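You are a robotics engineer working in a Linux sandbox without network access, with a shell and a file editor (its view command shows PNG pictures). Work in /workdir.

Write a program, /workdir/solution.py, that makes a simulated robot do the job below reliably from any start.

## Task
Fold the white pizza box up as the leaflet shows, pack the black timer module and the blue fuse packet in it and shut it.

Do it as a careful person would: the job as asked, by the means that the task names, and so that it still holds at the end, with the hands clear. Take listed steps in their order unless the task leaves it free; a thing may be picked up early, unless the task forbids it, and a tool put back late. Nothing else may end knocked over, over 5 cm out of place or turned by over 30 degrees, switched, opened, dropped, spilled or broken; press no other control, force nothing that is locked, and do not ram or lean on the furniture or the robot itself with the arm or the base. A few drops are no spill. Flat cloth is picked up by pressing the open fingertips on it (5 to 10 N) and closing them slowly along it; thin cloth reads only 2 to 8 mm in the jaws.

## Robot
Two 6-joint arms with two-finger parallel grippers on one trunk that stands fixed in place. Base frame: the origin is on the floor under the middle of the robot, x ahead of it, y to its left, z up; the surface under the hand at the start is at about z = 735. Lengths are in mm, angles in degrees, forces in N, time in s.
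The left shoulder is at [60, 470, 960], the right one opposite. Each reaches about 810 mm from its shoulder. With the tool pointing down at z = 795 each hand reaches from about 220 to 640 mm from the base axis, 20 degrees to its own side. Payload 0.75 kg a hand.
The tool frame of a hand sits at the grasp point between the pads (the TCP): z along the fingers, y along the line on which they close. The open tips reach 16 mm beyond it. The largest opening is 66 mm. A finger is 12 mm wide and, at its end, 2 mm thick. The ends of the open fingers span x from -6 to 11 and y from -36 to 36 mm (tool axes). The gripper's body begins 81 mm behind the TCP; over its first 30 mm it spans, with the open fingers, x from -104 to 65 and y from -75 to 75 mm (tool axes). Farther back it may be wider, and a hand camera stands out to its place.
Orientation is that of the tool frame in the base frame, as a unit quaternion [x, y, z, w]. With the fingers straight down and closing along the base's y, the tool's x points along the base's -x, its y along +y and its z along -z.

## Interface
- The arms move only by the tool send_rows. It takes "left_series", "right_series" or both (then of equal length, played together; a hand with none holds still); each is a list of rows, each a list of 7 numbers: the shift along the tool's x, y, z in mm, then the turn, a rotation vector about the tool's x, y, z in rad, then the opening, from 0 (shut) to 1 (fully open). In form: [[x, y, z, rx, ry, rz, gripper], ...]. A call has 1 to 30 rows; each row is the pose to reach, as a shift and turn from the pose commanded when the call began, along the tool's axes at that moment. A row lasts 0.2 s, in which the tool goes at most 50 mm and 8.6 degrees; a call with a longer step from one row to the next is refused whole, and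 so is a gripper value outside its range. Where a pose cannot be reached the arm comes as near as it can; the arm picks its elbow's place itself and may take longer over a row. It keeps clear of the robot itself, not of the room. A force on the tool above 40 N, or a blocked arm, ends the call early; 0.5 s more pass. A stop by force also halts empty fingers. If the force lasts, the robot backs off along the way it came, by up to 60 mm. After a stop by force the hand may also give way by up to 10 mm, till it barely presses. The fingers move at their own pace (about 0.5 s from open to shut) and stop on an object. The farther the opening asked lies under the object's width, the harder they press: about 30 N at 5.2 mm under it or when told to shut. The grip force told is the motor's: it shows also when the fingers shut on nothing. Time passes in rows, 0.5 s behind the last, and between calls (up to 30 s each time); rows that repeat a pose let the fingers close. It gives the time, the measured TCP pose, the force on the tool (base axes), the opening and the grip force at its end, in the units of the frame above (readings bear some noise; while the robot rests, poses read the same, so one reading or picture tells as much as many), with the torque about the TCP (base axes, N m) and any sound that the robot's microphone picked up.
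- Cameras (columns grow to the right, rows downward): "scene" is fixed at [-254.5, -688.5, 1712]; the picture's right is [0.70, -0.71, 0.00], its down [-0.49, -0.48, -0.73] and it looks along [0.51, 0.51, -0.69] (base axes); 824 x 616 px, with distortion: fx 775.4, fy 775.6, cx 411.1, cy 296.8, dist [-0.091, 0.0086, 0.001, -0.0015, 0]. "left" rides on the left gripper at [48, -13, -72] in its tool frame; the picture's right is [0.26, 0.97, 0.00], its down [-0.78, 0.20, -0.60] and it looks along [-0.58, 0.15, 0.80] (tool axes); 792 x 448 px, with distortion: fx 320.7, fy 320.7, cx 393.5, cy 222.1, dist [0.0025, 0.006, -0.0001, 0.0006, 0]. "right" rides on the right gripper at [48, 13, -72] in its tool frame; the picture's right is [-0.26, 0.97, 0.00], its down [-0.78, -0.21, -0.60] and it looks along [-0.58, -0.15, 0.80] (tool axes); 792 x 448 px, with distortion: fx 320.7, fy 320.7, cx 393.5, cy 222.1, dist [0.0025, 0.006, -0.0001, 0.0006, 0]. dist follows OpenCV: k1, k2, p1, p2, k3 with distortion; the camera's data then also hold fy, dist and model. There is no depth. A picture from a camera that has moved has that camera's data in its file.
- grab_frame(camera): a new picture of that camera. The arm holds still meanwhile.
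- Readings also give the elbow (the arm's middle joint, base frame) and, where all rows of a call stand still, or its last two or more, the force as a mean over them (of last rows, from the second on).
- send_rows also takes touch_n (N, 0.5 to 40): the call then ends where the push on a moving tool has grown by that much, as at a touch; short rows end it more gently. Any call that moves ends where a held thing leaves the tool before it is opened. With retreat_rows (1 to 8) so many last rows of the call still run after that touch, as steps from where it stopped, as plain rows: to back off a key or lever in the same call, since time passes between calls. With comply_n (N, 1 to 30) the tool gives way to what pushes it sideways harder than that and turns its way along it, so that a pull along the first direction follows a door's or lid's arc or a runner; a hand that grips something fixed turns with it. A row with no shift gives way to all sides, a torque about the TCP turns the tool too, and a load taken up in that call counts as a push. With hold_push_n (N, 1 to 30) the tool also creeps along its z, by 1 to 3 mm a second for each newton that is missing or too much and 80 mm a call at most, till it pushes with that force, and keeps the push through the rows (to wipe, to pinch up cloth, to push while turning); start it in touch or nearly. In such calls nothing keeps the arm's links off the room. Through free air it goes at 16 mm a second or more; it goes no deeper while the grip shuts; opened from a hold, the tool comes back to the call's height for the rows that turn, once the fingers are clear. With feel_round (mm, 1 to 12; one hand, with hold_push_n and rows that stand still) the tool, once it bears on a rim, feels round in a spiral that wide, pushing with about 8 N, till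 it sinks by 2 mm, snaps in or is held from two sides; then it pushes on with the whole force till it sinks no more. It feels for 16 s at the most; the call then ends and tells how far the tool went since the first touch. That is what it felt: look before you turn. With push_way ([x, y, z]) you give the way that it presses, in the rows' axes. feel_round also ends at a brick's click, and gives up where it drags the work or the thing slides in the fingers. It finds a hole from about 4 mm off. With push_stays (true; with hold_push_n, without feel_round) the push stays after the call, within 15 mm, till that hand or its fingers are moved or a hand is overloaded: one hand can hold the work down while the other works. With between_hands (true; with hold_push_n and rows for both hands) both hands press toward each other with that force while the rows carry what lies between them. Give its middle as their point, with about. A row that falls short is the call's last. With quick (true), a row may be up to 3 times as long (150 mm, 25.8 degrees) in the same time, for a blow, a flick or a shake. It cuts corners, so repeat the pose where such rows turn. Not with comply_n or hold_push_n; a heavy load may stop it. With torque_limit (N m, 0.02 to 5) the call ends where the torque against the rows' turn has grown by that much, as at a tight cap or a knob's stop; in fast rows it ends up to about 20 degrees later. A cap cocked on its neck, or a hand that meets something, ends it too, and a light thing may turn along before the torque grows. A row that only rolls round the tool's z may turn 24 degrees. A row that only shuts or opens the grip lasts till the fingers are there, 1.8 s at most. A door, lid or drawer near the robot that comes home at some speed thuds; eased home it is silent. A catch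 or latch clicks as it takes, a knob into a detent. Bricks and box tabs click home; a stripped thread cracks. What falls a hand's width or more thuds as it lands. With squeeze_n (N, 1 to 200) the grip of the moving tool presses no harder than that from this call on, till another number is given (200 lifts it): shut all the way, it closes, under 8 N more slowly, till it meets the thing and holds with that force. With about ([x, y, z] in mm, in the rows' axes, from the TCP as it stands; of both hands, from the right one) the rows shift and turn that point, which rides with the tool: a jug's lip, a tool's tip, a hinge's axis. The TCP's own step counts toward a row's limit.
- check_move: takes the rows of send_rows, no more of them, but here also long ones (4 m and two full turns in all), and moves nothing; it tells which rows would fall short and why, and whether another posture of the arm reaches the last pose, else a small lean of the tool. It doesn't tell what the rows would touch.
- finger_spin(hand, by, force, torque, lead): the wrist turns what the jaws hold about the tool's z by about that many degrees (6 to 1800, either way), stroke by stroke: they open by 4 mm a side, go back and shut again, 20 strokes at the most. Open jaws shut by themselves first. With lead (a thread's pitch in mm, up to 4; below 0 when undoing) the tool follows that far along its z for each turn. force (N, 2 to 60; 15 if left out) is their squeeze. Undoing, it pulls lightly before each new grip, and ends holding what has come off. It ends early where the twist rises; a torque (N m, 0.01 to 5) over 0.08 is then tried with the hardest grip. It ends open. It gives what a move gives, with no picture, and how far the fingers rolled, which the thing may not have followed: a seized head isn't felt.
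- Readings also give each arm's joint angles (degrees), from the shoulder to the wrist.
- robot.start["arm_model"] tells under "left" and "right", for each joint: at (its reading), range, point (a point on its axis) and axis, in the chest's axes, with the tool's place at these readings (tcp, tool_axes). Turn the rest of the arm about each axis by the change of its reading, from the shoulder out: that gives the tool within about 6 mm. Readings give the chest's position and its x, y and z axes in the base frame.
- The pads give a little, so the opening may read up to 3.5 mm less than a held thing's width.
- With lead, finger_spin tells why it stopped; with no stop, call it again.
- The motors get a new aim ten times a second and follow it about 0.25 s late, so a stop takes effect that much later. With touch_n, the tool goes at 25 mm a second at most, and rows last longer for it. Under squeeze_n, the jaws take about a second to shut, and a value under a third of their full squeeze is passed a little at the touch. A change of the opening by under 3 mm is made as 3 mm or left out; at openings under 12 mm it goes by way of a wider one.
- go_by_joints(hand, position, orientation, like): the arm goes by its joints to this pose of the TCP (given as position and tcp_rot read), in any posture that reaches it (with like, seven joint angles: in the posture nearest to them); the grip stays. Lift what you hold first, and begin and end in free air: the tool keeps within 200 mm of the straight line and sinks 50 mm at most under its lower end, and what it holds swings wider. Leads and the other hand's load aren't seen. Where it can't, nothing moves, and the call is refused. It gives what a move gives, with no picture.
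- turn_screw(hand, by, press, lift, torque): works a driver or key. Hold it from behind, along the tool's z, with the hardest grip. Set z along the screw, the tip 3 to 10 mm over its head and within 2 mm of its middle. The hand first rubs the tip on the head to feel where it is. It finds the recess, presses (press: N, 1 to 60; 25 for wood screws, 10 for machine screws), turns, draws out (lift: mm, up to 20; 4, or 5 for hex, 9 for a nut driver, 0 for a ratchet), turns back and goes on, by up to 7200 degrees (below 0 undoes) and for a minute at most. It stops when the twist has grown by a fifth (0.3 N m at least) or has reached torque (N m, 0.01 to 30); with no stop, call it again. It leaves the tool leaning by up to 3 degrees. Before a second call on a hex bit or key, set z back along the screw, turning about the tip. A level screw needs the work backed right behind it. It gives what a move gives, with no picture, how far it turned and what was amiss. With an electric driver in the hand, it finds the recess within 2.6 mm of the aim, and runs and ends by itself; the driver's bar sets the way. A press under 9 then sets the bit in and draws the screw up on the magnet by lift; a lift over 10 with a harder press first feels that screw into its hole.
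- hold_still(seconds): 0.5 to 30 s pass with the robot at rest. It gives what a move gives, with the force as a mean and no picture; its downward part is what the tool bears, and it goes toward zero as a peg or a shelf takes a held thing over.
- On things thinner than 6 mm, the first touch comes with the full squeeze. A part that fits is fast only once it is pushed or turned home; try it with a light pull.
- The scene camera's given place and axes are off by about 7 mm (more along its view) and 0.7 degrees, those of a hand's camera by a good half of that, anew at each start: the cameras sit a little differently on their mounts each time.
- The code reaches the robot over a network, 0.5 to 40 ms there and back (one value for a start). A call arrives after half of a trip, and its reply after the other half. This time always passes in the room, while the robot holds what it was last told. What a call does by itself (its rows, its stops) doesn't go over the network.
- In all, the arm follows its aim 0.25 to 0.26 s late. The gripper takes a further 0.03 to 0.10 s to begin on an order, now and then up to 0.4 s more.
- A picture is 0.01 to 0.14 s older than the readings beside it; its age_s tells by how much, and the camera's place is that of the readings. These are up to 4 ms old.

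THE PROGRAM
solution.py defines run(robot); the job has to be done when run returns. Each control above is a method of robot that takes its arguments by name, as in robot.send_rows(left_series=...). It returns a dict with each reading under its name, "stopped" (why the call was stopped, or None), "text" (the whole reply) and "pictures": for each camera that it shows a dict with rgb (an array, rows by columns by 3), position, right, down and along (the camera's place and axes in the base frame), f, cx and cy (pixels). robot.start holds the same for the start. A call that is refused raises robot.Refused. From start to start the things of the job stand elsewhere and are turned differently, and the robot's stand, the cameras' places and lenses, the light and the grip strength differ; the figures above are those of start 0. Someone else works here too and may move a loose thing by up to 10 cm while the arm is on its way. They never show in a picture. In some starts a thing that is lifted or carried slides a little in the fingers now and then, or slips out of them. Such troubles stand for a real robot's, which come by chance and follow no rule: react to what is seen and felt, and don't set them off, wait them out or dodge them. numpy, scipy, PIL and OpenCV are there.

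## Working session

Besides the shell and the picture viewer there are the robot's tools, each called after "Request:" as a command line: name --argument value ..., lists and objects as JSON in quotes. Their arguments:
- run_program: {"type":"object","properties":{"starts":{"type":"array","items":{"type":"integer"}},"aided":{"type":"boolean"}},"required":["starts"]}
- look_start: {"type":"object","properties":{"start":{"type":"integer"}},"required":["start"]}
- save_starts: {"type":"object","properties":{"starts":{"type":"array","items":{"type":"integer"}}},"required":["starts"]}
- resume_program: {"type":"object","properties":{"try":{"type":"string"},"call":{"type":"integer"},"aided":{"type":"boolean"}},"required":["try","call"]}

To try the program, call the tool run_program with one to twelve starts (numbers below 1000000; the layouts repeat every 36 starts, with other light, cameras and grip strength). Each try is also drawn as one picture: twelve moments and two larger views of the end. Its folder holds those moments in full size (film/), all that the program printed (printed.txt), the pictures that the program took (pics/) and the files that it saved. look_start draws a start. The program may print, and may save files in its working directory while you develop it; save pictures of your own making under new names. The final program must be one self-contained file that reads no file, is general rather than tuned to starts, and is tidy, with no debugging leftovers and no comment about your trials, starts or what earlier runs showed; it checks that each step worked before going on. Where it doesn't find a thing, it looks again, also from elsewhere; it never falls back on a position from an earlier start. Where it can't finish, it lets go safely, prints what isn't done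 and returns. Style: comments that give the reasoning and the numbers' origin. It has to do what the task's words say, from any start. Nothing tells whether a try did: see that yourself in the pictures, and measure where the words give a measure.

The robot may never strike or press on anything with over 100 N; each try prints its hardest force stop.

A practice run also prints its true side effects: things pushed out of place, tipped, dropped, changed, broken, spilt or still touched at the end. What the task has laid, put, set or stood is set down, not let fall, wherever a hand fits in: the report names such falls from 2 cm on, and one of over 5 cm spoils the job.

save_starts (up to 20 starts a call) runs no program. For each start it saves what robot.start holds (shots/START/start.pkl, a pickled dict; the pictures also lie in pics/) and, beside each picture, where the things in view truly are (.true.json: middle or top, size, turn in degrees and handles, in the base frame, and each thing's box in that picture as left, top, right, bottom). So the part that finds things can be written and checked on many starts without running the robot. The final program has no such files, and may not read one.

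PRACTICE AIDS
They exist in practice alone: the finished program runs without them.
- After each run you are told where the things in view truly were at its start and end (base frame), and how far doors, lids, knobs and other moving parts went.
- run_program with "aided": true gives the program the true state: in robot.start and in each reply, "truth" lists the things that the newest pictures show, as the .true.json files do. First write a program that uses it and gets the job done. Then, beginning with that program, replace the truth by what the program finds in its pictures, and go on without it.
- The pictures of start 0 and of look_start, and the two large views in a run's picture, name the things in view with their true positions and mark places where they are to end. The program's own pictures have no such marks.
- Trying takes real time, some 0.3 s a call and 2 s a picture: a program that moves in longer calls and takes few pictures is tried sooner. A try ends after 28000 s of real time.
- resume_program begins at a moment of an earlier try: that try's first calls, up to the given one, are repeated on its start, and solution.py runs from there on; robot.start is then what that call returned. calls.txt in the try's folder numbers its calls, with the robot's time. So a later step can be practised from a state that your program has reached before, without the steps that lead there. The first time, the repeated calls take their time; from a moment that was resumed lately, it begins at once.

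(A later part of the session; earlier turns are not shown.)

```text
truly, at the start (base frame, mm): white pizza box middle [475.0, 30.0, 736.0], turned -2.0 degrees; black timer module middle [545.0, -227.0, 752.0], turned -19.0 degrees; white pizza box inside top [475.0, 32.0, 738.0], turned -2.0 degrees; blue fuse packet middle [519.0, -303.0, 752.0], turned -19.0 degrees; small goods board middle [531.0, -270.0, 739.0], turned -19.0 degrees; white pizza box left side middle [362.0, 33.0, 736.0], turned to 0.0 degrees (shut 90.0, open 0.0); white pizza box left back ear middle [365.0, 116.0, 736.0], turned to 0.0 degrees (shut 90.0, open 0.0); white pizza box left front ear middle [360.0, -52.0, 736.0], turned to -0.0 degrees (shut 90.0, open 0.0); white pizza box left lid wing middle [377.0, 197.0, 736.0], turned to 0.0 degrees (shut 90.0, open 0.0); yellow towel middle [709.0, -437.0, 759.0], its own corners [[727.0, -353.0, 738.0], [783.0, -443.0, 740.0], [741.0, -587.0, 748.0], [732.0, -372.0, 775.0]], 24% lying open; white pizza box inner wall middle [472.0, -102.0, 736.0], turned to 0.0 degrees (shut 90.0, open 0.0); white pizza box back wall middle [478.0, 114.0, 736.0], turned to -0.0 degrees (shut 90.0, open 0.0); white pizza box front wall middle [473.0, -53.0, 736.0], turned to -0.0 degrees (shut 90.0, open 0.0); white pizza box wall top middle [472.0, -78.0, 736.0], turned to -0.0 degrees (shut 90.0, open 0.0); white pizza box lid middle [480.0, 191.0, 736.0], turned to -0.0 degrees (shut 90.0, open 0.0); white pizza box right front ear middle [586.0, -58.0, 736.0], turned to -0.0 degrees (shut 90.0, open 0.0)
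truly, at the end (base frame, mm): white pizza box inside top [446.0, -17.0, 738.0], turned -9.0 degrees; white pizza box wall top middle [436.0, -77.0, 780.0], turned to 89.7 degrees (shut 90.0, open 0.0); white pizza box front wall middle [436.0, -80.0, 758.0], turned to 89.3 degrees (shut 90.0, open 0.0); white pizza box inner wall middle [437.0, -73.0, 758.0], turned to 89.4 degrees (shut 90.0, open 0.0); white pizza box lid middle [447.0, -12.0, 776.0], turned to 96.0 degrees (shut 90.0, open 0.0); white pizza box lid flap middle [437.0, -69.0, 756.0], turned to 83.5 degrees (shut 90.0, open 0.0); white pizza box left back ear middle [389.0, 49.0, 758.0], turned to 89.8 degrees (shut 90.0, open 0.0); white pizza box back wall middle [456.0, 43.0, 758.0], turned to 87.3 degrees (shut 90.0, open 0.0); white pizza box left lid wing middle [361.0, 0.0, 760.0], turned to 93.3 degrees (shut 90.0, open 0.0); white pizza box left side middle [355.0, -4.0, 758.0], turned to 89.8 degrees (shut 90.0, open 0.0); white pizza box right lid wing middle [532.0, -28.0, 760.0], turned to 90.7 degrees (shut 90.0, open 0.0); white pizza box right side middle [536.0, -34.0, 758.0], turned to 90.0 degrees (shut 90.0, open 0.0); small goods board middle [528.0, -276.0, 739.0], turned -16.0 degrees
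truly, parts that move: white pizza box left side turns from 90 (shut) to 0 (open) degrees: 0 at the start, 0 to 140.5 on the way, 89.8 at the end; white pizza box left back ear turns from 90 (shut) to 0 (open) degrees: 0 at the start, -13.1 to 153.1 on the way, 89.8 at the end; white pizza box left front ear turns from 90 (shut) to 0 (open) degrees: -0 at the start, -13.1 to 145.4 on the way, 89.5 at the end; white pizza box left lid wing turns from 90 (shut) to 0 (open) degrees: 0 at the start, 0 to 159.2 on the way, 93.3 at the end; white pizza box inner wall turns from 90 (shut) to 0 (open) degrees: 0 at the start, 0 to 109.7 on the way, 89.4 at the end; white pizza box back wall turns from 90 (shut) to 0 (open) degrees: -0 at the start, -3.1 to 90.6 on the way, 87.3 at the end; white pizza box front wall turns from 90 (shut) to 0 (open) degrees: -0 at the start, -0.9 to 91.3 on the way, 89.3 at the end; white pizza box wall top turns from 90 (shut) to 0 (open) degrees: -0 at the start, -0 to 90 on the way, 89.7 at the end
Next: lift side-
Next: lift side+
Next: fold side-
Next: fold side+
Next: ear front ear+
Next: ear front ear-
Next: ear back ear-
Next: ear back ear+
Next: tip front
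Next: roll front
Next: tip flap
Next: fold flap
Next: tip wing-
Next: tip wing+
Next: fold wing+
Next: fold wing-
Next: ear back ear-
Next: raise back
Next: pack timer module
That went wrong: the timer module is no longer where it was
Next: pack timer module
Next: pack fuse packet
Next: shut lid
The box is folded, packed and shut.

start 380: the program ran to its end; ended at 815 s after 373 calls; force stops 6, the hardest at 45 N; side effects: none; picture: runs/075_start380/film.png
truly, at the start (base frame, mm): white pizza box middle [474.0, -34.0, 736.0], turned 16.0 degrees; black timer module middle [369.0, -241.0, 752.0], turned 18.0 degrees; white pizza box inside top [473.0, -32.0, 738.0], turned 16.0 degrees; blue fuse packet middle [394.0, -317.0, 752.0], turned 18.0 degrees; white pizza box left back ear middle [343.0, 16.0, 736.0], turned to 0.0 degrees (shut 90.0, open 0.0); white pizza box left lid wing middle [331.0, 97.0, 736.0], turned to 0.0 degrees (shut 90.0, open 0.0); white pizza box left side middle [365.0, -64.0, 736.0], turned to 0.0 degrees (shut 90.0, open 0.0); white pizza box back wall middle [451.0, 47.0, 736.0], turned to -0.0 degrees (shut 90.0, open 0.0); white pizza box lid middle [430.0, 122.0, 736.0], turned to -0.0 degrees (shut 90.0, open 0.0); small goods board middle [383.0, -284.0, 739.0], turned 18.0 degrees; white pizza box left front ear middle [388.0, -146.0, 736.0], turned to -0.0 degrees (shut 90.0, open 0.0); white pizza box lid flap middle [411.0, 193.0, 736.0], turned to 0.0 degrees (shut 90.0, open 0.0); white pizza box front wall middle [496.0, -114.0, 736.0], turned to -0.0 degrees (shut 90.0, open 0.0); white pizza box right back ear middle [560.0, 76.0, 736.0], turned to 0.0 degrees (shut 90.0, open 0.0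); white pizza box wall top middle [503.0, -138.0, 736.0], turned to -0.0 degrees (shut 90.0, open 0.0); white pizza box right lid wing middle [529.0, 152.0, 736.0], turned to 0.0 degrees (shut 90.0, open 0.0)
truly, at the end (base frame, mm): white pizza box middle [382.0, 43.0, 737.0], turned -119.0 degrees; black timer module middle [362.0, -243.0, 752.0], turned 21.0 degrees; white pizza box inside top [384.0, 42.0, 738.0], turned -119.0 degrees; blue fuse packet middle [390.0, -318.0, 752.0], turned 21.0 degrees; white pizza box inner wall middle [267.0, 108.0, 742.0], turned to 1.1 degrees (shut 90.0, open 0.0); white pizza box wall top middle [288.0, 96.0, 738.0], turned to 8.8 degrees (shut 90.0, open 0.0); white pizza box left front ear middle [354.0, 167.0, 758.0], turned to -0.2 degrees (shut 90.0, open 0.0); white pizza box right front ear middle [297.0, 15.0, 760.0], turned to 85.6 degrees (shut 90.0, open 0.0); white pizza box front wall middle [310.0, 84.0, 737.0], turned to 0.9 degrees (shut 90.0, open 0.0); white pizza box left side middle [429.0, 125.0, 758.0], turned to 82.7 degrees (shut 90.0, open 0.0); white pizza box right side middle [336.0, -38.0, 758.0], turned to 85.0 degrees (shut 90.0, open 0.0); white pizza box right back ear middle [399.0, -46.0, 760.0], turned to 88.4 degrees (shut 90.0, open 0.0); white pizza box left back ear middle [468.0, 75.0, 761.0], turned to 88.4 degrees (shut 90.0, open 0.0); white pizza box right lid wing middle [474.0, -127.0, 737.0], turned to 1.1 degrees (shut 90.0, open 0.0); white pizza box back wall middle [455.0, 2.0, 737.0], turned to -0.4 degrees (shut 90.0, open 0.0); small goods board middle [378.0, -285.0, 739.0], turned 21.0 degrees
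truly, parts that move: white pizza box left back ear turns from 90 (shut) to 0 (open) degrees: 0 at the start, -10.7 to 152.7 on the way, 88.4 at the end; white pizza box left lid wing turns from 90 (shut) to 0 (open) degrees: 0 at the start, 0 to 8.9 on the way, 1.4 at the end; white pizza box left side turns from 90 (shut) to 0 (open) degrees: 0 at the start, 0 to 139.3 on the way, 82.7 at the end; white pizza box back wall turns from 90 (shut) to 0 (open) degrees: -0 at the start, -2.8 to 13.5 on the way, -0.4 at the end; white pizza box lid turns from 90 (shut) to 0 (open) degrees: -0 at the start, -0.1 to 5.7 on the way, 0.3 at the end; white pizza box left front ear turns from 90 (shut) to 0 (open) degrees: -0 at the start, -10.7 to 0.1 on the way, -0.2 at the end; white pizza box lid flap turns from 90 (shut) to 0 (open) degrees: 0 at the start, 0 to 0.5 on the way, 0.5 at the end; white pizza box front wall turns from 90 (shut) to 0 (open) degrees: -0 at the start, -1.5 to 3.3 on the way, 0.9 at the end
Next: lift side-
Next: lift side+
Next: fold side-
Next: fold side+
Next: ear front ear+
Next: ear back ear-
Next: ear back ear-
Next: ear back ear+
Next: tip front
That went wrong: stopped in row 11 (left hand): the force on the tool passed its limit at 44 N (the readings are from after the stop); the commanded pose is now the measured one
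Next: tip front
That went wrong: stopped in row 11 (left hand): the force on the tool passed its limit at 44 N (the readings are from after the stop); the commanded pose is now the measured one
Next: tip front
That went wrong: the arms would touch
Next: tip front
That went wrong: stopped in row 6 (left hand): the force on the tool passed its limit at 43 N (the readings are from after the stop); the commanded pose is now the measured one
Next: tip front
That went wrong: stopped in row 11 (left hand): the force on the tool passed its limit at 45 N (the readings are from after the stop); the commanded pose is now the measured one
Next: tip front
That went wrong: stopped in row 10 (left hand): the force on the tool passed its limit at 45 N (the readings are from after the stop); the commanded pose is now the measured one
Next: tip front
That went wrong: stopped in row 7 (left hand): the force on the tool passed its limit at 43 N (the readings are from after the stop); the commanded pose is now the measured one
Stopped, since the step "tip front" did not work. Not done: tip front, roll front, tip flap, fold flap, tip wing-, tip wing+, fold wing+, fold wing-, raise back, pack timer module, pack fuse packet, shut lid.

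start 383: the program ran to its end; ended at 360 s after 155 calls; force stops 0; side effects: none; picture: runs/075_start383/film.png
truly, at the start (base frame, mm): white pizza box middle [312.0, 29.0, 736.0], turned -6.0 degrees; black timer module middle [283.0, -278.0, 752.0], turned 109.0 degrees; white pizza box inside top [312.0, 31.0, 738.0], turned -6.0 degrees; blue fuse packet middle [359.0, -251.0, 752.0], turned 109.0 degrees; small goods board middle [326.0, -263.0, 739.0], turned 109.0 degrees; white pizza box inner wall middle [298.0, -103.0, 736.0], turned to 0.0 degrees (shut 90.0, open 0.0); white pizza box front wall middle [303.0, -54.0, 736.0], turned to -0.0 degrees (shut 90.0, open 0.0); white pizza box wall top middle [301.0, -79.0, 736.0], turned to -0.0 degrees (shut 90.0, open 0.0); white pizza box left side middle [199.0, 40.0, 736.0], turned to -0.0 degrees (shut 90.0, open 0.0); white pizza box back wall middle [320.0, 112.0, 736.0], turned to -0.0 degrees (shut 90.0, open 0.0); white pizza box left front ear middle [191.0, -45.0, 736.0], turned to -0.0 degrees (shut 90.0, open 0.0); white pizza box right front ear middle [416.0, -68.0, 736.0], turned to -0.0 degrees (shut 90.0, open 0.0); white pizza box right side middle [424.0, 17.0, 736.0], turned to 0.0 degrees (shut 90.0, open 0.0); white pizza box left back ear middle [208.0, 122.0, 736.0], turned to 0.0 degrees (shut 90.0, open 0.0); white pizza box right back ear middle [433.0, 100.0, 736.0], turned to 0.0 degrees (shut 90.0, open 0.0); yellow towel middle [559.0, -387.0, 759.0], its own corners [[577.0, -303.0, 738.0], [633.0, -393.0, 740.0], [591.0, -537.0, 748.0], [582.0, -322.0, 775.0]], 24% lying open
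truly, at the end (base frame, mm): white pizza box middle [312.0, 29.0, 736.0], turned -6.0 degrees; black timer module middle [283.0, -278.0, 752.0], turned 109.0 degrees; white pizza box inside top [312.0, 31.0, 738.0], turned -6.0 degrees; blue fuse packet middle [359.0, -251.0, 752.0], turned 109.0 degrees; small goods board middle [326.0, -263.0, 739.0], turned 109.0 degrees; white pizza box lid flap middle [336.0, 262.0, 736.0], turned to 0.0 degrees (shut 90.0, open 0.0); white pizza box left lid wing middle [226.0, 202.0, 736.0], turned to 0.0 degrees (shut 90.0, open 0.0); white pizza box lid middle [328.0, 189.0, 736.0], turned to -0.0 degrees (shut 90.0, open 0.0); white pizza box right lid wing middle [431.0, 181.0, 736.0], turned to 0.0 degrees (shut 90.0, open 0.0); yellow towel middle [559.0, -387.0, 759.0], its own corners [[577.0, -303.0, 738.0], [633.0, -393.0, 740.0], [591.0, -537.0, 748.0], [582.0, -322.0, 775.0]], 24% lying open; white pizza box back wall middle [320.0, 112.0, 736.0], turned to -0.0 degrees (shut 90.0, open 0.0); white pizza box left back ear middle [208.0, 122.0, 736.0], turned to 0.0 degrees (shut 90.0, open 0.0); white pizza box inner wall middle [298.0, -103.0, 736.0], turned to 0.0 degrees (shut 90.0, open 0.0); white pizza box wall top middle [301.0, -79.0, 736.0], turned to -0.0 degrees (shut 90.0, open 0.0); white pizza box right back ear middle [433.0, 100.0, 736.0], turned to 0.0 degrees (shut 90.0, open 0.0); blue t-shirt middle [576.0, 567.0, 781.0], its own corners (two of the hem, then the upper outer ends) [[619.0, 665.0, 737.0], [600.0, 633.0, 736.0], [536.0, 664.0, 766.0], [550.0, 663.0, 739.0]], the middle of its top edge [555.0, 508.0, 814.0], 12% lying open
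truly, parts that move: white pizza box inner wall turns from 90 (shut) to 0 (open) degrees: 0 at the start, 0 to 0 on the way, 0 at the end; white pizza box front wall turns from 90 (shut) to 0 (open) degrees: -0 at the start, -0 to -0 on the way, -0 at the end; white pizza box wall top turns from 90 (shut) to 0 (open) degrees: -0 at the start, -0 to -0 on the way, -0 at the end; white pizza box left side turns from 90 (shut) to 0 (open) degrees: -0 at the start, -0 to -0 on the way, -0 at the end; white pizza box back wall turns from 90 (shut) to 0 (open) degrees: -0 at the start, -0 to -0 on the way, -0 at the end; white pizza box left front ear turns from 90 (shut) to 0 (open) degrees: -0 at the start, -0 to -0 on the way, -0 at the end; white pizza box right front ear turns from 90 (shut) to 0 (open) degrees: -0 at the start, -0 to -0 on the way, -0 at the end; white pizza box right side turns from 90 (shut) to 0 (open) degrees: 0 at the start, 0 to 0 on the way, 0 at the end
Stopped, since the arms could not be calibrated on the blank. Not done: lift side-, lift side+, fold side-, fold side+, ear front ear+, ear front ear-, ear back ear-, ear back ear+, tip front, roll front, tip flap, fold flap, tip wing-, tip wing+, fold wing+, fold wing-, raise back, pack timer module, pack fuse packet, shut lid.

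start 386: the program ran to its end; ended at 1229 s after 552 calls; force stops 0; side effects: none; picture: runs/075_start386/film.png
truly, at the start (base frame, mm): white pizza box middle [444.0, 46.0, 736.0], turned 22.0 degrees; black timer module middle [426.0, -235.0, 752.0], turned -100.0 degrees; white pizza box inside top [444.0, 48.0, 738.0], turned 22.0 degrees; blue fuse packet middle [347.0, -221.0, 752.0], turned -100.0 degrees; small goods board middle [381.0, -227.0, 739.0], turned -100.0 degrees; white pizza box left back ear middle [308.0, 80.0, 736.0], turned to 0.0 degrees (shut 90.0, open 0.0); white pizza box left lid wing middle [287.0, 159.0, 736.0], turned to 0.0 degrees (shut 90.0, open 0.0); white pizza box back wall middle [413.0, 123.0, 736.0], turned to -0.0 degrees (shut 90.0, open 0.0); white pizza box lid middle [383.0, 196.0, 736.0], turned to -0.0 degrees (shut 90.0, open 0.0); white pizza box left side middle [340.0, 3.0, 736.0], turned to 0.0 degrees (shut 90.0, open 0.0); white pizza box lid flap middle [355.0, 264.0, 736.0], turned to 0.0 degrees (shut 90.0, open 0.0); white pizza box left front ear middle [372.0, -76.0, 736.0], turned to -0.0 degrees (shut 90.0, open 0.0); white pizza box inner wall middle [495.0, -76.0, 736.0], turned to 0.0 degrees (shut 90.0, open 0.0); white pizza box right lid wing middle [477.0, 237.0, 736.0], turned to 0.0 degrees (shut 90.0, open 0.0); white pizza box right back ear middle [517.0, 166.0, 736.0], turned to 0.0 degrees (shut 90.0, open 0.0); white pizza box wall top middle [485.0, -54.0, 736.0], turned to -0.0 degrees (shut 90.0, open 0.0)
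truly, at the end (base frame, mm): white pizza box inside top [376.0, -34.0, 738.0], turned 0.0 degrees; white pizza box wall top middle [376.0, -94.0, 780.0], turned to 83.1 degrees (shut 90.0, open 0.0); white pizza box lid middle [376.0, -28.0, 776.0], turned to 96.0 degrees (shut 90.0, open 0.0); white pizza box inner wall middle [376.0, -90.0, 759.0], turned to 95.9 degrees (shut 90.0, open 0.0); white pizza box front wall middle [376.0, -97.0, 758.0], turned to 89.4 degrees (shut 90.0, open 0.0); white pizza box lid flap middle [376.0, -86.0, 756.0], turned to 83.5 degrees (shut 90.0, open 0.0); white pizza box left lid wing middle [289.0, -31.0, 760.0], turned to 90.5 degrees (shut 90.0, open 0.0); white pizza box left side middle [285.0, -36.0, 758.0], turned to 91.2 degrees (shut 90.0, open 0.0); white pizza box right lid wing middle [462.0, -29.0, 760.0], turned to 93.7 degrees (shut 90.0, open 0.0); small goods board middle [381.0, -227.0, 739.0], turned -100.0 degrees; white pizza box right side middle [468.0, -35.0, 758.0], turned to 89.7 degrees (shut 90.0, open 0.0); white pizza box back wall middle [376.0, 27.0, 758.0], turned to 87.3 degrees (shut 90.0, open 0.0)
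truly, parts that move: white pizza box left back ear turns from 90 (shut) to 0 (open) degrees: 0 at the start, -19 to 152 on the way, 89.5 at the end; white pizza box left lid wing turns from 90 (shut) to 0 (open) degrees: 0 at the start, 0 to 155.4 on the way, 90.5 at the end; white pizza box back wall turns from 90 (shut) to 0 (open) degrees: -0 at the start, -1.3 to 90.6 on the way, 87.3 at the end; white pizza box lid turns from 90 (shut) to 0 (open) degrees: -0 at the start, -1.4 to 96 on the way, 96 at the end; white pizza box left side turns from 90 (shut) to 0 (open) degrees: 0 at the start, 0 to 142.8 on the way, 91.2 at the end; white pizza box lid flap turns from 90 (shut) to 0 (open) degrees: 0 at the start, 0 to 104.3 on the way, 83.5 at the end; white pizza box left front ear turns from 90 (shut) to 0 (open) degrees: -0 at the start, -19 to 146 on the way, 89.6 at the end; white pizza box inner wall turns from 90 (shut) to 0 (open) degrees: 0 at the start, -0.1 to 111.3 on the way, 95.9 at the end
Next: lift side-
Next: lift side+
Next: fold side-
Next: fold side+
Next: ear front ear+
Next: ear front ear-
Next: ear back ear-
Next: ear back ear+
Next: tip front
That went wrong: the box is no longer where it was
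Next: tip front
Next: roll front
Next: tip flap
That went wrong: stopped in row 11 (left hand): the held thing left the tool; the commanded pose is now the measured one
Next: tip flap
Next: fold flap
Next: tip wing-
Next: tip wing+
Next: fold wing+
Next: fold wing-
Next: raise back
Next: pack timer module
Next: pack fuse packet
Next: shut lid
The box is folded, packed and shut.

start 389: the program ran to its end; ended at 1732 s after 791 calls; force stops 0; side effects: none; picture: runs/075_start389/film.png
truly, at the start (base frame, mm): white pizza box middle [463.0, 22.0, 736.0], turned -4.0 degrees; black timer module middle [440.0, -312.0, 752.0], turned 148.0 degrees; white pizza box inside top [463.0, 23.0, 738.0], turned -4.0 degrees; blue fuse packet middle [483.0, -244.0, 752.0], turned 148.0 degrees; small goods board middle [464.0, -274.0, 739.0], turned 148.0 degrees; white pizza box left back ear middle [355.0, 111.0, 736.0], turned to 0.0 degrees (shut 90.0, open 0.0); white pizza box left side middle [350.0, 29.0, 736.0], turned to -0.0 degrees (shut 90.0, open 0.0); white pizza box left lid wing middle [370.0, 192.0, 736.0], turned to 0.0 degrees (shut 90.0, open 0.0); white pizza box left front ear middle [345.0, -56.0, 736.0], turned to -0.0 degrees (shut 90.0, open 0.0); white pizza box back wall middle [468.0, 105.0, 736.0], turned to -0.0 degrees (shut 90.0, open 0.0); white pizza box lid middle [473.0, 183.0, 736.0], turned to -0.0 degrees (shut 90.0, open 0.0); white pizza box inner wall middle [455.0, -111.0, 736.0], turned to 0.0 degrees (shut 90.0, open 0.0); white pizza box front wall middle [458.0, -61.0, 736.0], turned to -0.0 degrees (shut 90.0, open 0.0); white pizza box wall top middle [456.0, -86.0, 736.0], turned to -0.0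 degrees (shut 90.0, open 0.0); white pizza box lid flap middle [477.0, 256.0, 736.0], turned to 0.0 degrees (shut 90.0, open 0.0); white pizza box right back ear middle [581.0, 97.0, 736.0], turned to 0.0 degrees (shut 90.0, open 0.0)
truly, at the end (base frame, mm): white pizza box middle [437.0, 43.0, 736.0], turned -11.0 degrees; white pizza box inside top [438.0, 44.0, 738.0], turned -11.0 degrees; white pizza box lid middle [439.0, 50.0, 776.0], turned to 96.0 degrees (shut 90.0, open 0.0); white pizza box left back ear middle [382.0, 113.0, 758.0], turned to 89.4 degrees (shut 90.0, open 0.0); white pizza box back wall middle [449.0, 104.0, 758.0], turned to 87.3 degrees (shut 90.0, open 0.0); white pizza box left lid wing middle [355.0, 64.0, 760.0], turned to 98.7 degrees (shut 90.0, open 0.0); white pizza box left side middle [347.0, 60.0, 758.0], turned to 89.8 degrees (shut 90.0, open 0.0); white pizza box wall top middle [426.0, -15.0, 780.0], turned to 83.5 degrees (shut 90.0, open 0.0); white pizza box inner wall middle [427.0, -11.0, 759.0], turned to 95.5 degrees (shut 90.0, open 0.0); white pizza box lid flap middle [428.0, -6.0, 756.0], turned to 83.5 degrees (shut 90.0, open 0.0); white pizza box right lid wing middle [524.0, 32.0, 760.0], turned to 89.2 degrees (shut 90.0, open 0.0); white pizza box front wall middle [426.0, -18.0, 758.0], turned to 89.3 degrees (shut 90.0, open 0.0); white pizza box right side middle [526.0, 26.0, 758.0], turned to 91.7 degrees (shut 90.0, open 0.0); small goods board middle [456.0, -281.0, 739.0], turned 153.0 degrees
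truly, parts that move: white pizza box left back ear turns from 90 (shut) to 0 (open) degrees: 0 at the start, -7.8 to 152.3 on the way, 89.4 at the end; white pizza box left side turns from 90 (shut) to 0 (open) degrees: -0 at the start, -0 to 137.7 on the way, 89.8 at the end; white pizza box left lid wing turns from 90 (shut) to 0 (open) degrees: 0 at the start, 0 to 167.1 on the way, 98.7 at the end; white pizza box left front ear turns from 90 (shut) to 0 (open) degrees: -0 at the start, -7.9 to 146.5 on the way, 89.5 at the end; white pizza box back wall turns from 90 (shut) to 0 (open) degrees: -0 at the start, -5.3 to 90.6 on the way, 87.3 at the end; white pizza box lid turns from 90 (shut) to 0 (open) degrees: -0 at the start, -0.4 to 96 on the way, 96 at the end; white pizza box inner wall turns from 90 (shut) to 0 (open) degrees: 0 at the start, 0 to 109.7 on the way, 95.5 at the end; white pizza box front wall turns from 90 (shut) to 0 (open) degrees: -0 at the start, -8.6 to 91.3 on the way, 89.3 at the end
Next: lift side-
Next: lift side+
Next: fold side-
Next: fold side+
Next: ear front ear+
Next: ear front ear-
Next: ear back ear-
Next: ear back ear+
Next: tip front
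Next: roll front
Next: tip flap
Next: fold flap
Next: tip wing-
Next: tip wing+
Next: fold wing+
Next: fold wing-
Next: ear back ear+
Next: raise back
Next: pack timer module
Next: pack fuse packet
Next: shut lid
The box is folded, packed and shut.

start 392: the program ran to its end; ended at 1235 s after 525 calls; force stops 0; side effects: none; picture: runs/075_start392/film.png
truly, at the start (base frame, mm): white pizza box middle [398.0, 32.0, 736.0], turned 19.0 degrees; black timer module middle [391.0, -266.0, 752.0], turned 103.0 degrees; white pizza box inside top [397.0, 33.0, 738.0], turned 19.0 degrees; blue fuse packet middle [469.0, -247.0, 752.0], turned 103.0 degrees; white pizza box back wall middle [370.0, 110.0, 736.0], turned to -0.0 degrees (shut 90.0, open 0.0); white pizza box left side middle [291.0, -5.0, 736.0], turned to 0.0 degrees (shut 90.0, open 0.0); white pizza box left back ear middle [264.0, 73.0, 736.0], turned to 0.0 degrees (shut 90.0, open 0.0); white pizza box front wall middle [425.0, -47.0, 736.0], turned to -0.0 degrees (shut 90.0, open 0.0); white pizza box lid middle [345.0, 184.0, 736.0], turned to -0.0 degrees (shut 90.0, open 0.0); small goods board middle [435.0, -255.0, 739.0], turned 103.0 degrees; white pizza box left front ear middle [319.0, -86.0, 736.0], turned to -0.0 degrees (shut 90.0, open 0.0); white pizza box left lid wing middle [247.0, 153.0, 736.0], turned to 0.0 degrees (shut 90.0, open 0.0); white pizza box wall top middle [433.0, -70.0, 736.0], turned to -0.0 degrees (shut 90.0, open 0.0); white pizza box right side middle [505.0, 69.0, 736.0], turned to 0.0 degrees (shut 90.0, open 0.0); white pizza box right back ear middle [477.0, 147.0, 736.0], turned to 0.0 degrees (shut 90.0, open 0.0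); white pizza box inner wall middle [441.0, -93.0, 736.0], turned to -0.0 degrees (shut 90.0, open 0.0)
truly, at the end (base frame, mm): white pizza box inside top [390.0, -38.0, 738.0], turned -2.0 degrees; white pizza box wall top middle [388.0, -99.0, 780.0], turned to 84.0 degrees (shut 90.0, open 0.0); white pizza box front wall middle [388.0, -102.0, 758.0], turned to 89.3 degrees (shut 90.0, open 0.0); white pizza box inner wall middle [388.0, -95.0, 759.0], turned to 95.0 degrees (shut 90.0, open 0.0); white pizza box lid flap middle [388.0, -90.0, 756.0], turned to 83.5 degrees (shut 90.0, open 0.0); white pizza box lid middle [390.0, -33.0, 776.0], turned to 96.0 degrees (shut 90.0, open 0.0); white pizza box left lid wing middle [305.0, -32.0, 760.0], turned to 98.8 degrees (shut 90.0, open 0.0); white pizza box left side middle [299.0, -37.0, 758.0], turned to 90.9 degrees (shut 90.0, open 0.0); white pizza box right lid wing middle [475.0, -38.0, 760.0], turned to 98.2 degrees (shut 90.0, open 0.0); white pizza box right side middle [481.0, -43.0, 758.0], turned to 89.8 degrees (shut 90.0, open 0.0); white pizza box back wall middle [392.0, 22.0, 758.0], turned to 87.4 degrees (shut 90.0, open 0.0); small goods board middle [435.0, -255.0, 739.0], turned 103.0 degrees; box leaflet middle [754.0, -38.0, 868.0], turned -102.0 degrees; yellow towel middle [609.0, -437.0, 759.0], its own corners [[627.0, -353.0, 738.0], [683.0, -443.0, 740.0], [641.0, -587.0, 748.0], [632.0, -372.0, 775.0]], 24% lying open
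truly, parts that move: white pizza box back wall turns from 90 (shut) to 0 (open) degrees: -0 at the start, -2.6 to 90.6 on the way, 87.4 at the end; white pizza box left side turns from 90 (shut) to 0 (open) degrees: 0 at the start, 0 to 141.8 on the way, 90.9 at the end; white pizza box left back ear turns from 90 (shut) to 0 (open) degrees: 0 at the start, -16.5 to 151.6 on the way, 89.4 at the end; white pizza box front wall turns from 90 (shut) to 0 (open) degrees: -0 at the start, -0.1 to 91.4 on the way, 89.3 at the end; white pizza box lid turns from 90 (shut) to 0 (open) degrees: -0 at the start, -0.3 to 96 on the way, 96 at the end; white pizza box left front ear turns from 90 (shut) to 0 (open) degrees: -0 at the start, -16.5 to 146.1 on the way, 89.6 at the end; white pizza box left lid wing turns from 90 (shut) to 0 (open) degrees: 0 at the start, 0 to 168.8 on the way, 98.8 at the end; white pizza box wall top turns from 90 (shut) to 0 (open) degrees: -0 at the start, -0.1 to 84.1 on the way, 84 at the end
Next: lift side-
Next: lift side+
Next: fold side-
Next: fold side+
Next: ear front ear+
Next: ear front ear-
Next: ear back ear-
Next: ear back ear+
Next: tip front
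Next: roll front
Next: tip flap
Next: fold flap
Next: tip wing-
Next: tip wing+
Next: fold wing+
Next: fold wing-
Next: raise back
Next: pack timer module
Next: pack fuse packet
Next: shut lid
The box is folded, packed and shut.

start 395: the program ran to its end; ended at 1287 s after 568 calls; force stops 0; side effects: none; picture: runs/075_start395/film.png
truly, at the start (base frame, mm): white pizza box middle [453.0, 4.0, 736.0], turned 4.0 degrees; black timer module middle [319.0, -232.0, 752.0], turned 78.0 degrees; white pizza box inside top [453.0, 6.0, 738.0], turned 4.0 degrees; blue fuse packet middle [397.0, -248.0, 752.0], turned 78.0 degrees; white pizza box left back ear middle [335.0, 78.0, 736.0], turned to 0.0 degrees (shut 90.0, open 0.0); white pizza box left side middle [340.0, -4.0, 736.0], turned to 0.0 degrees (shut 90.0, open 0.0); white pizza box back wall middle [447.0, 87.0, 736.0], turned to -0.0 degrees (shut 90.0, open 0.0); white pizza box left lid wing middle [339.0, 160.0, 736.0], turned to 0.0 degrees (shut 90.0, open 0.0); white pizza box left front ear middle [346.0, -89.0, 736.0], turned to -0.0 degrees (shut 90.0, open 0.0); white pizza box lid middle [442.0, 165.0, 736.0], turned to -0.0 degrees (shut 90.0, open 0.0); white pizza box front wall middle [459.0, -79.0, 736.0], turned to -0.0 degrees (shut 90.0, open 0.0); small goods board middle [363.0, -241.0, 739.0], turned 78.0 degrees; white pizza box wall top middle [461.0, -104.0, 736.0], turned to -0.0 degrees (shut 90.0, open 0.0); white pizza box lid flap middle [436.0, 238.0, 736.0], turned to 0.0 degrees (shut 90.0, open 0.0); yellow towel middle [609.0, -437.0, 759.0], its own corners [[627.0, -353.0, 738.0], [683.0, -443.0, 740.0], [641.0, -587.0, 748.0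], [632.0, -372.0, 775.0]], 24% lying open; white pizza box inner wall middle [462.0, -128.0, 736.0], turned to 0.0 degrees (shut 90.0, open 0.0)
truly, at the end (base frame, mm): white pizza box middle [367.0, -59.0, 736.0], turned -1.0 degrees; white pizza box inside top [367.0, -57.0, 738.0], turned -1.0 degrees; white pizza box wall top middle [366.0, -118.0, 780.0], turned to 89.8 degrees (shut 90.0, open 0.0); white pizza box lid middle [367.0, -52.0, 776.0], turned to 96.0 degrees (shut 90.0, open 0.0); white pizza box front wall middle [366.0, -121.0, 758.0], turned to 89.3 degrees (shut 90.0, open 0.0); white pizza box inner wall middle [367.0, -114.0, 758.0], turned to 89.3 degrees (shut 90.0, open 0.0); white pizza box left lid wing middle [281.0, -53.0, 760.0], turned to 93.4 degrees (shut 90.0, open 0.0); white pizza box lid flap middle [367.0, -109.0, 756.0], turned to 83.5 degrees (shut 90.0, open 0.0); white pizza box left side middle [276.0, -58.0, 758.0], turned to 91.4 degrees (shut 90.0, open 0.0); white pizza box left back ear middle [301.0, 0.0, 757.0], turned to 89.4 degrees (shut 90.0, open 0.0); white pizza box back wall middle [368.0, 4.0, 758.0], turned to 87.3 degrees (shut 90.0, open 0.0); small goods board middle [362.0, -244.0, 739.0], turned 80.0 degrees; white pizza box right side middle [458.0, -60.0, 758.0], turned to 90.1 degrees (shut 90.0, open 0.0)
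truly, parts that move: white pizza box left back ear turns from 90 (shut) to 0 (open) degrees: 0 at the start, -10.2 to 152.2 on the way, 89.4 at the end; white pizza box left side turns from 90 (shut) to 0 (open) degrees: 0 at the start, 0 to 139.1 on the way, 91.4 at the end; white pizza box back wall turns from 90 (shut) to 0 (open) degrees: -0 at the start, -2.1 to 90.6 on the way, 87.3 at the end; white pizza box left lid wing turns from 90 (shut) to 0 (open) degrees: 0 at the start, 0 to 159.4 on the way, 93.4 at the end; white pizza box left front ear turns from 90 (shut) to 0 (open) degrees: -0 at the start, -10.2 to 146 on the way, 89.6 at the end; white pizza box lid turns from 90 (shut) to 0 (open) degrees: -0 at the start, -0.1 to 96 on the way, 96 at the end; white pizza box front wall turns from 90 (shut) to 0 (open) degrees: -0 at the start, -0.1 to 90.6 on the way, 89.3 at the end; white pizza box wall top turns from 90 (shut) to 0 (open) degrees: -0 at the start, -0.1 to 90 on the way, 89.8 at the end
Next: lift side-
Next: lift side+
Next: fold side-
Next: fold side+
Next: ear front ear+
Next: ear front ear-
Next: ear back ear-
Next: ear back ear+
Next: tip front
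Next: roll front
Next: tip flap
Next: fold flap
Next: tip wing-
Next: tip wing+
Next: fold wing+
Next: fold wing-
Next: raise back
Next: pack timer module
Next: pack fuse packet
Next: shut lid
The box is folded, packed and shut.
```

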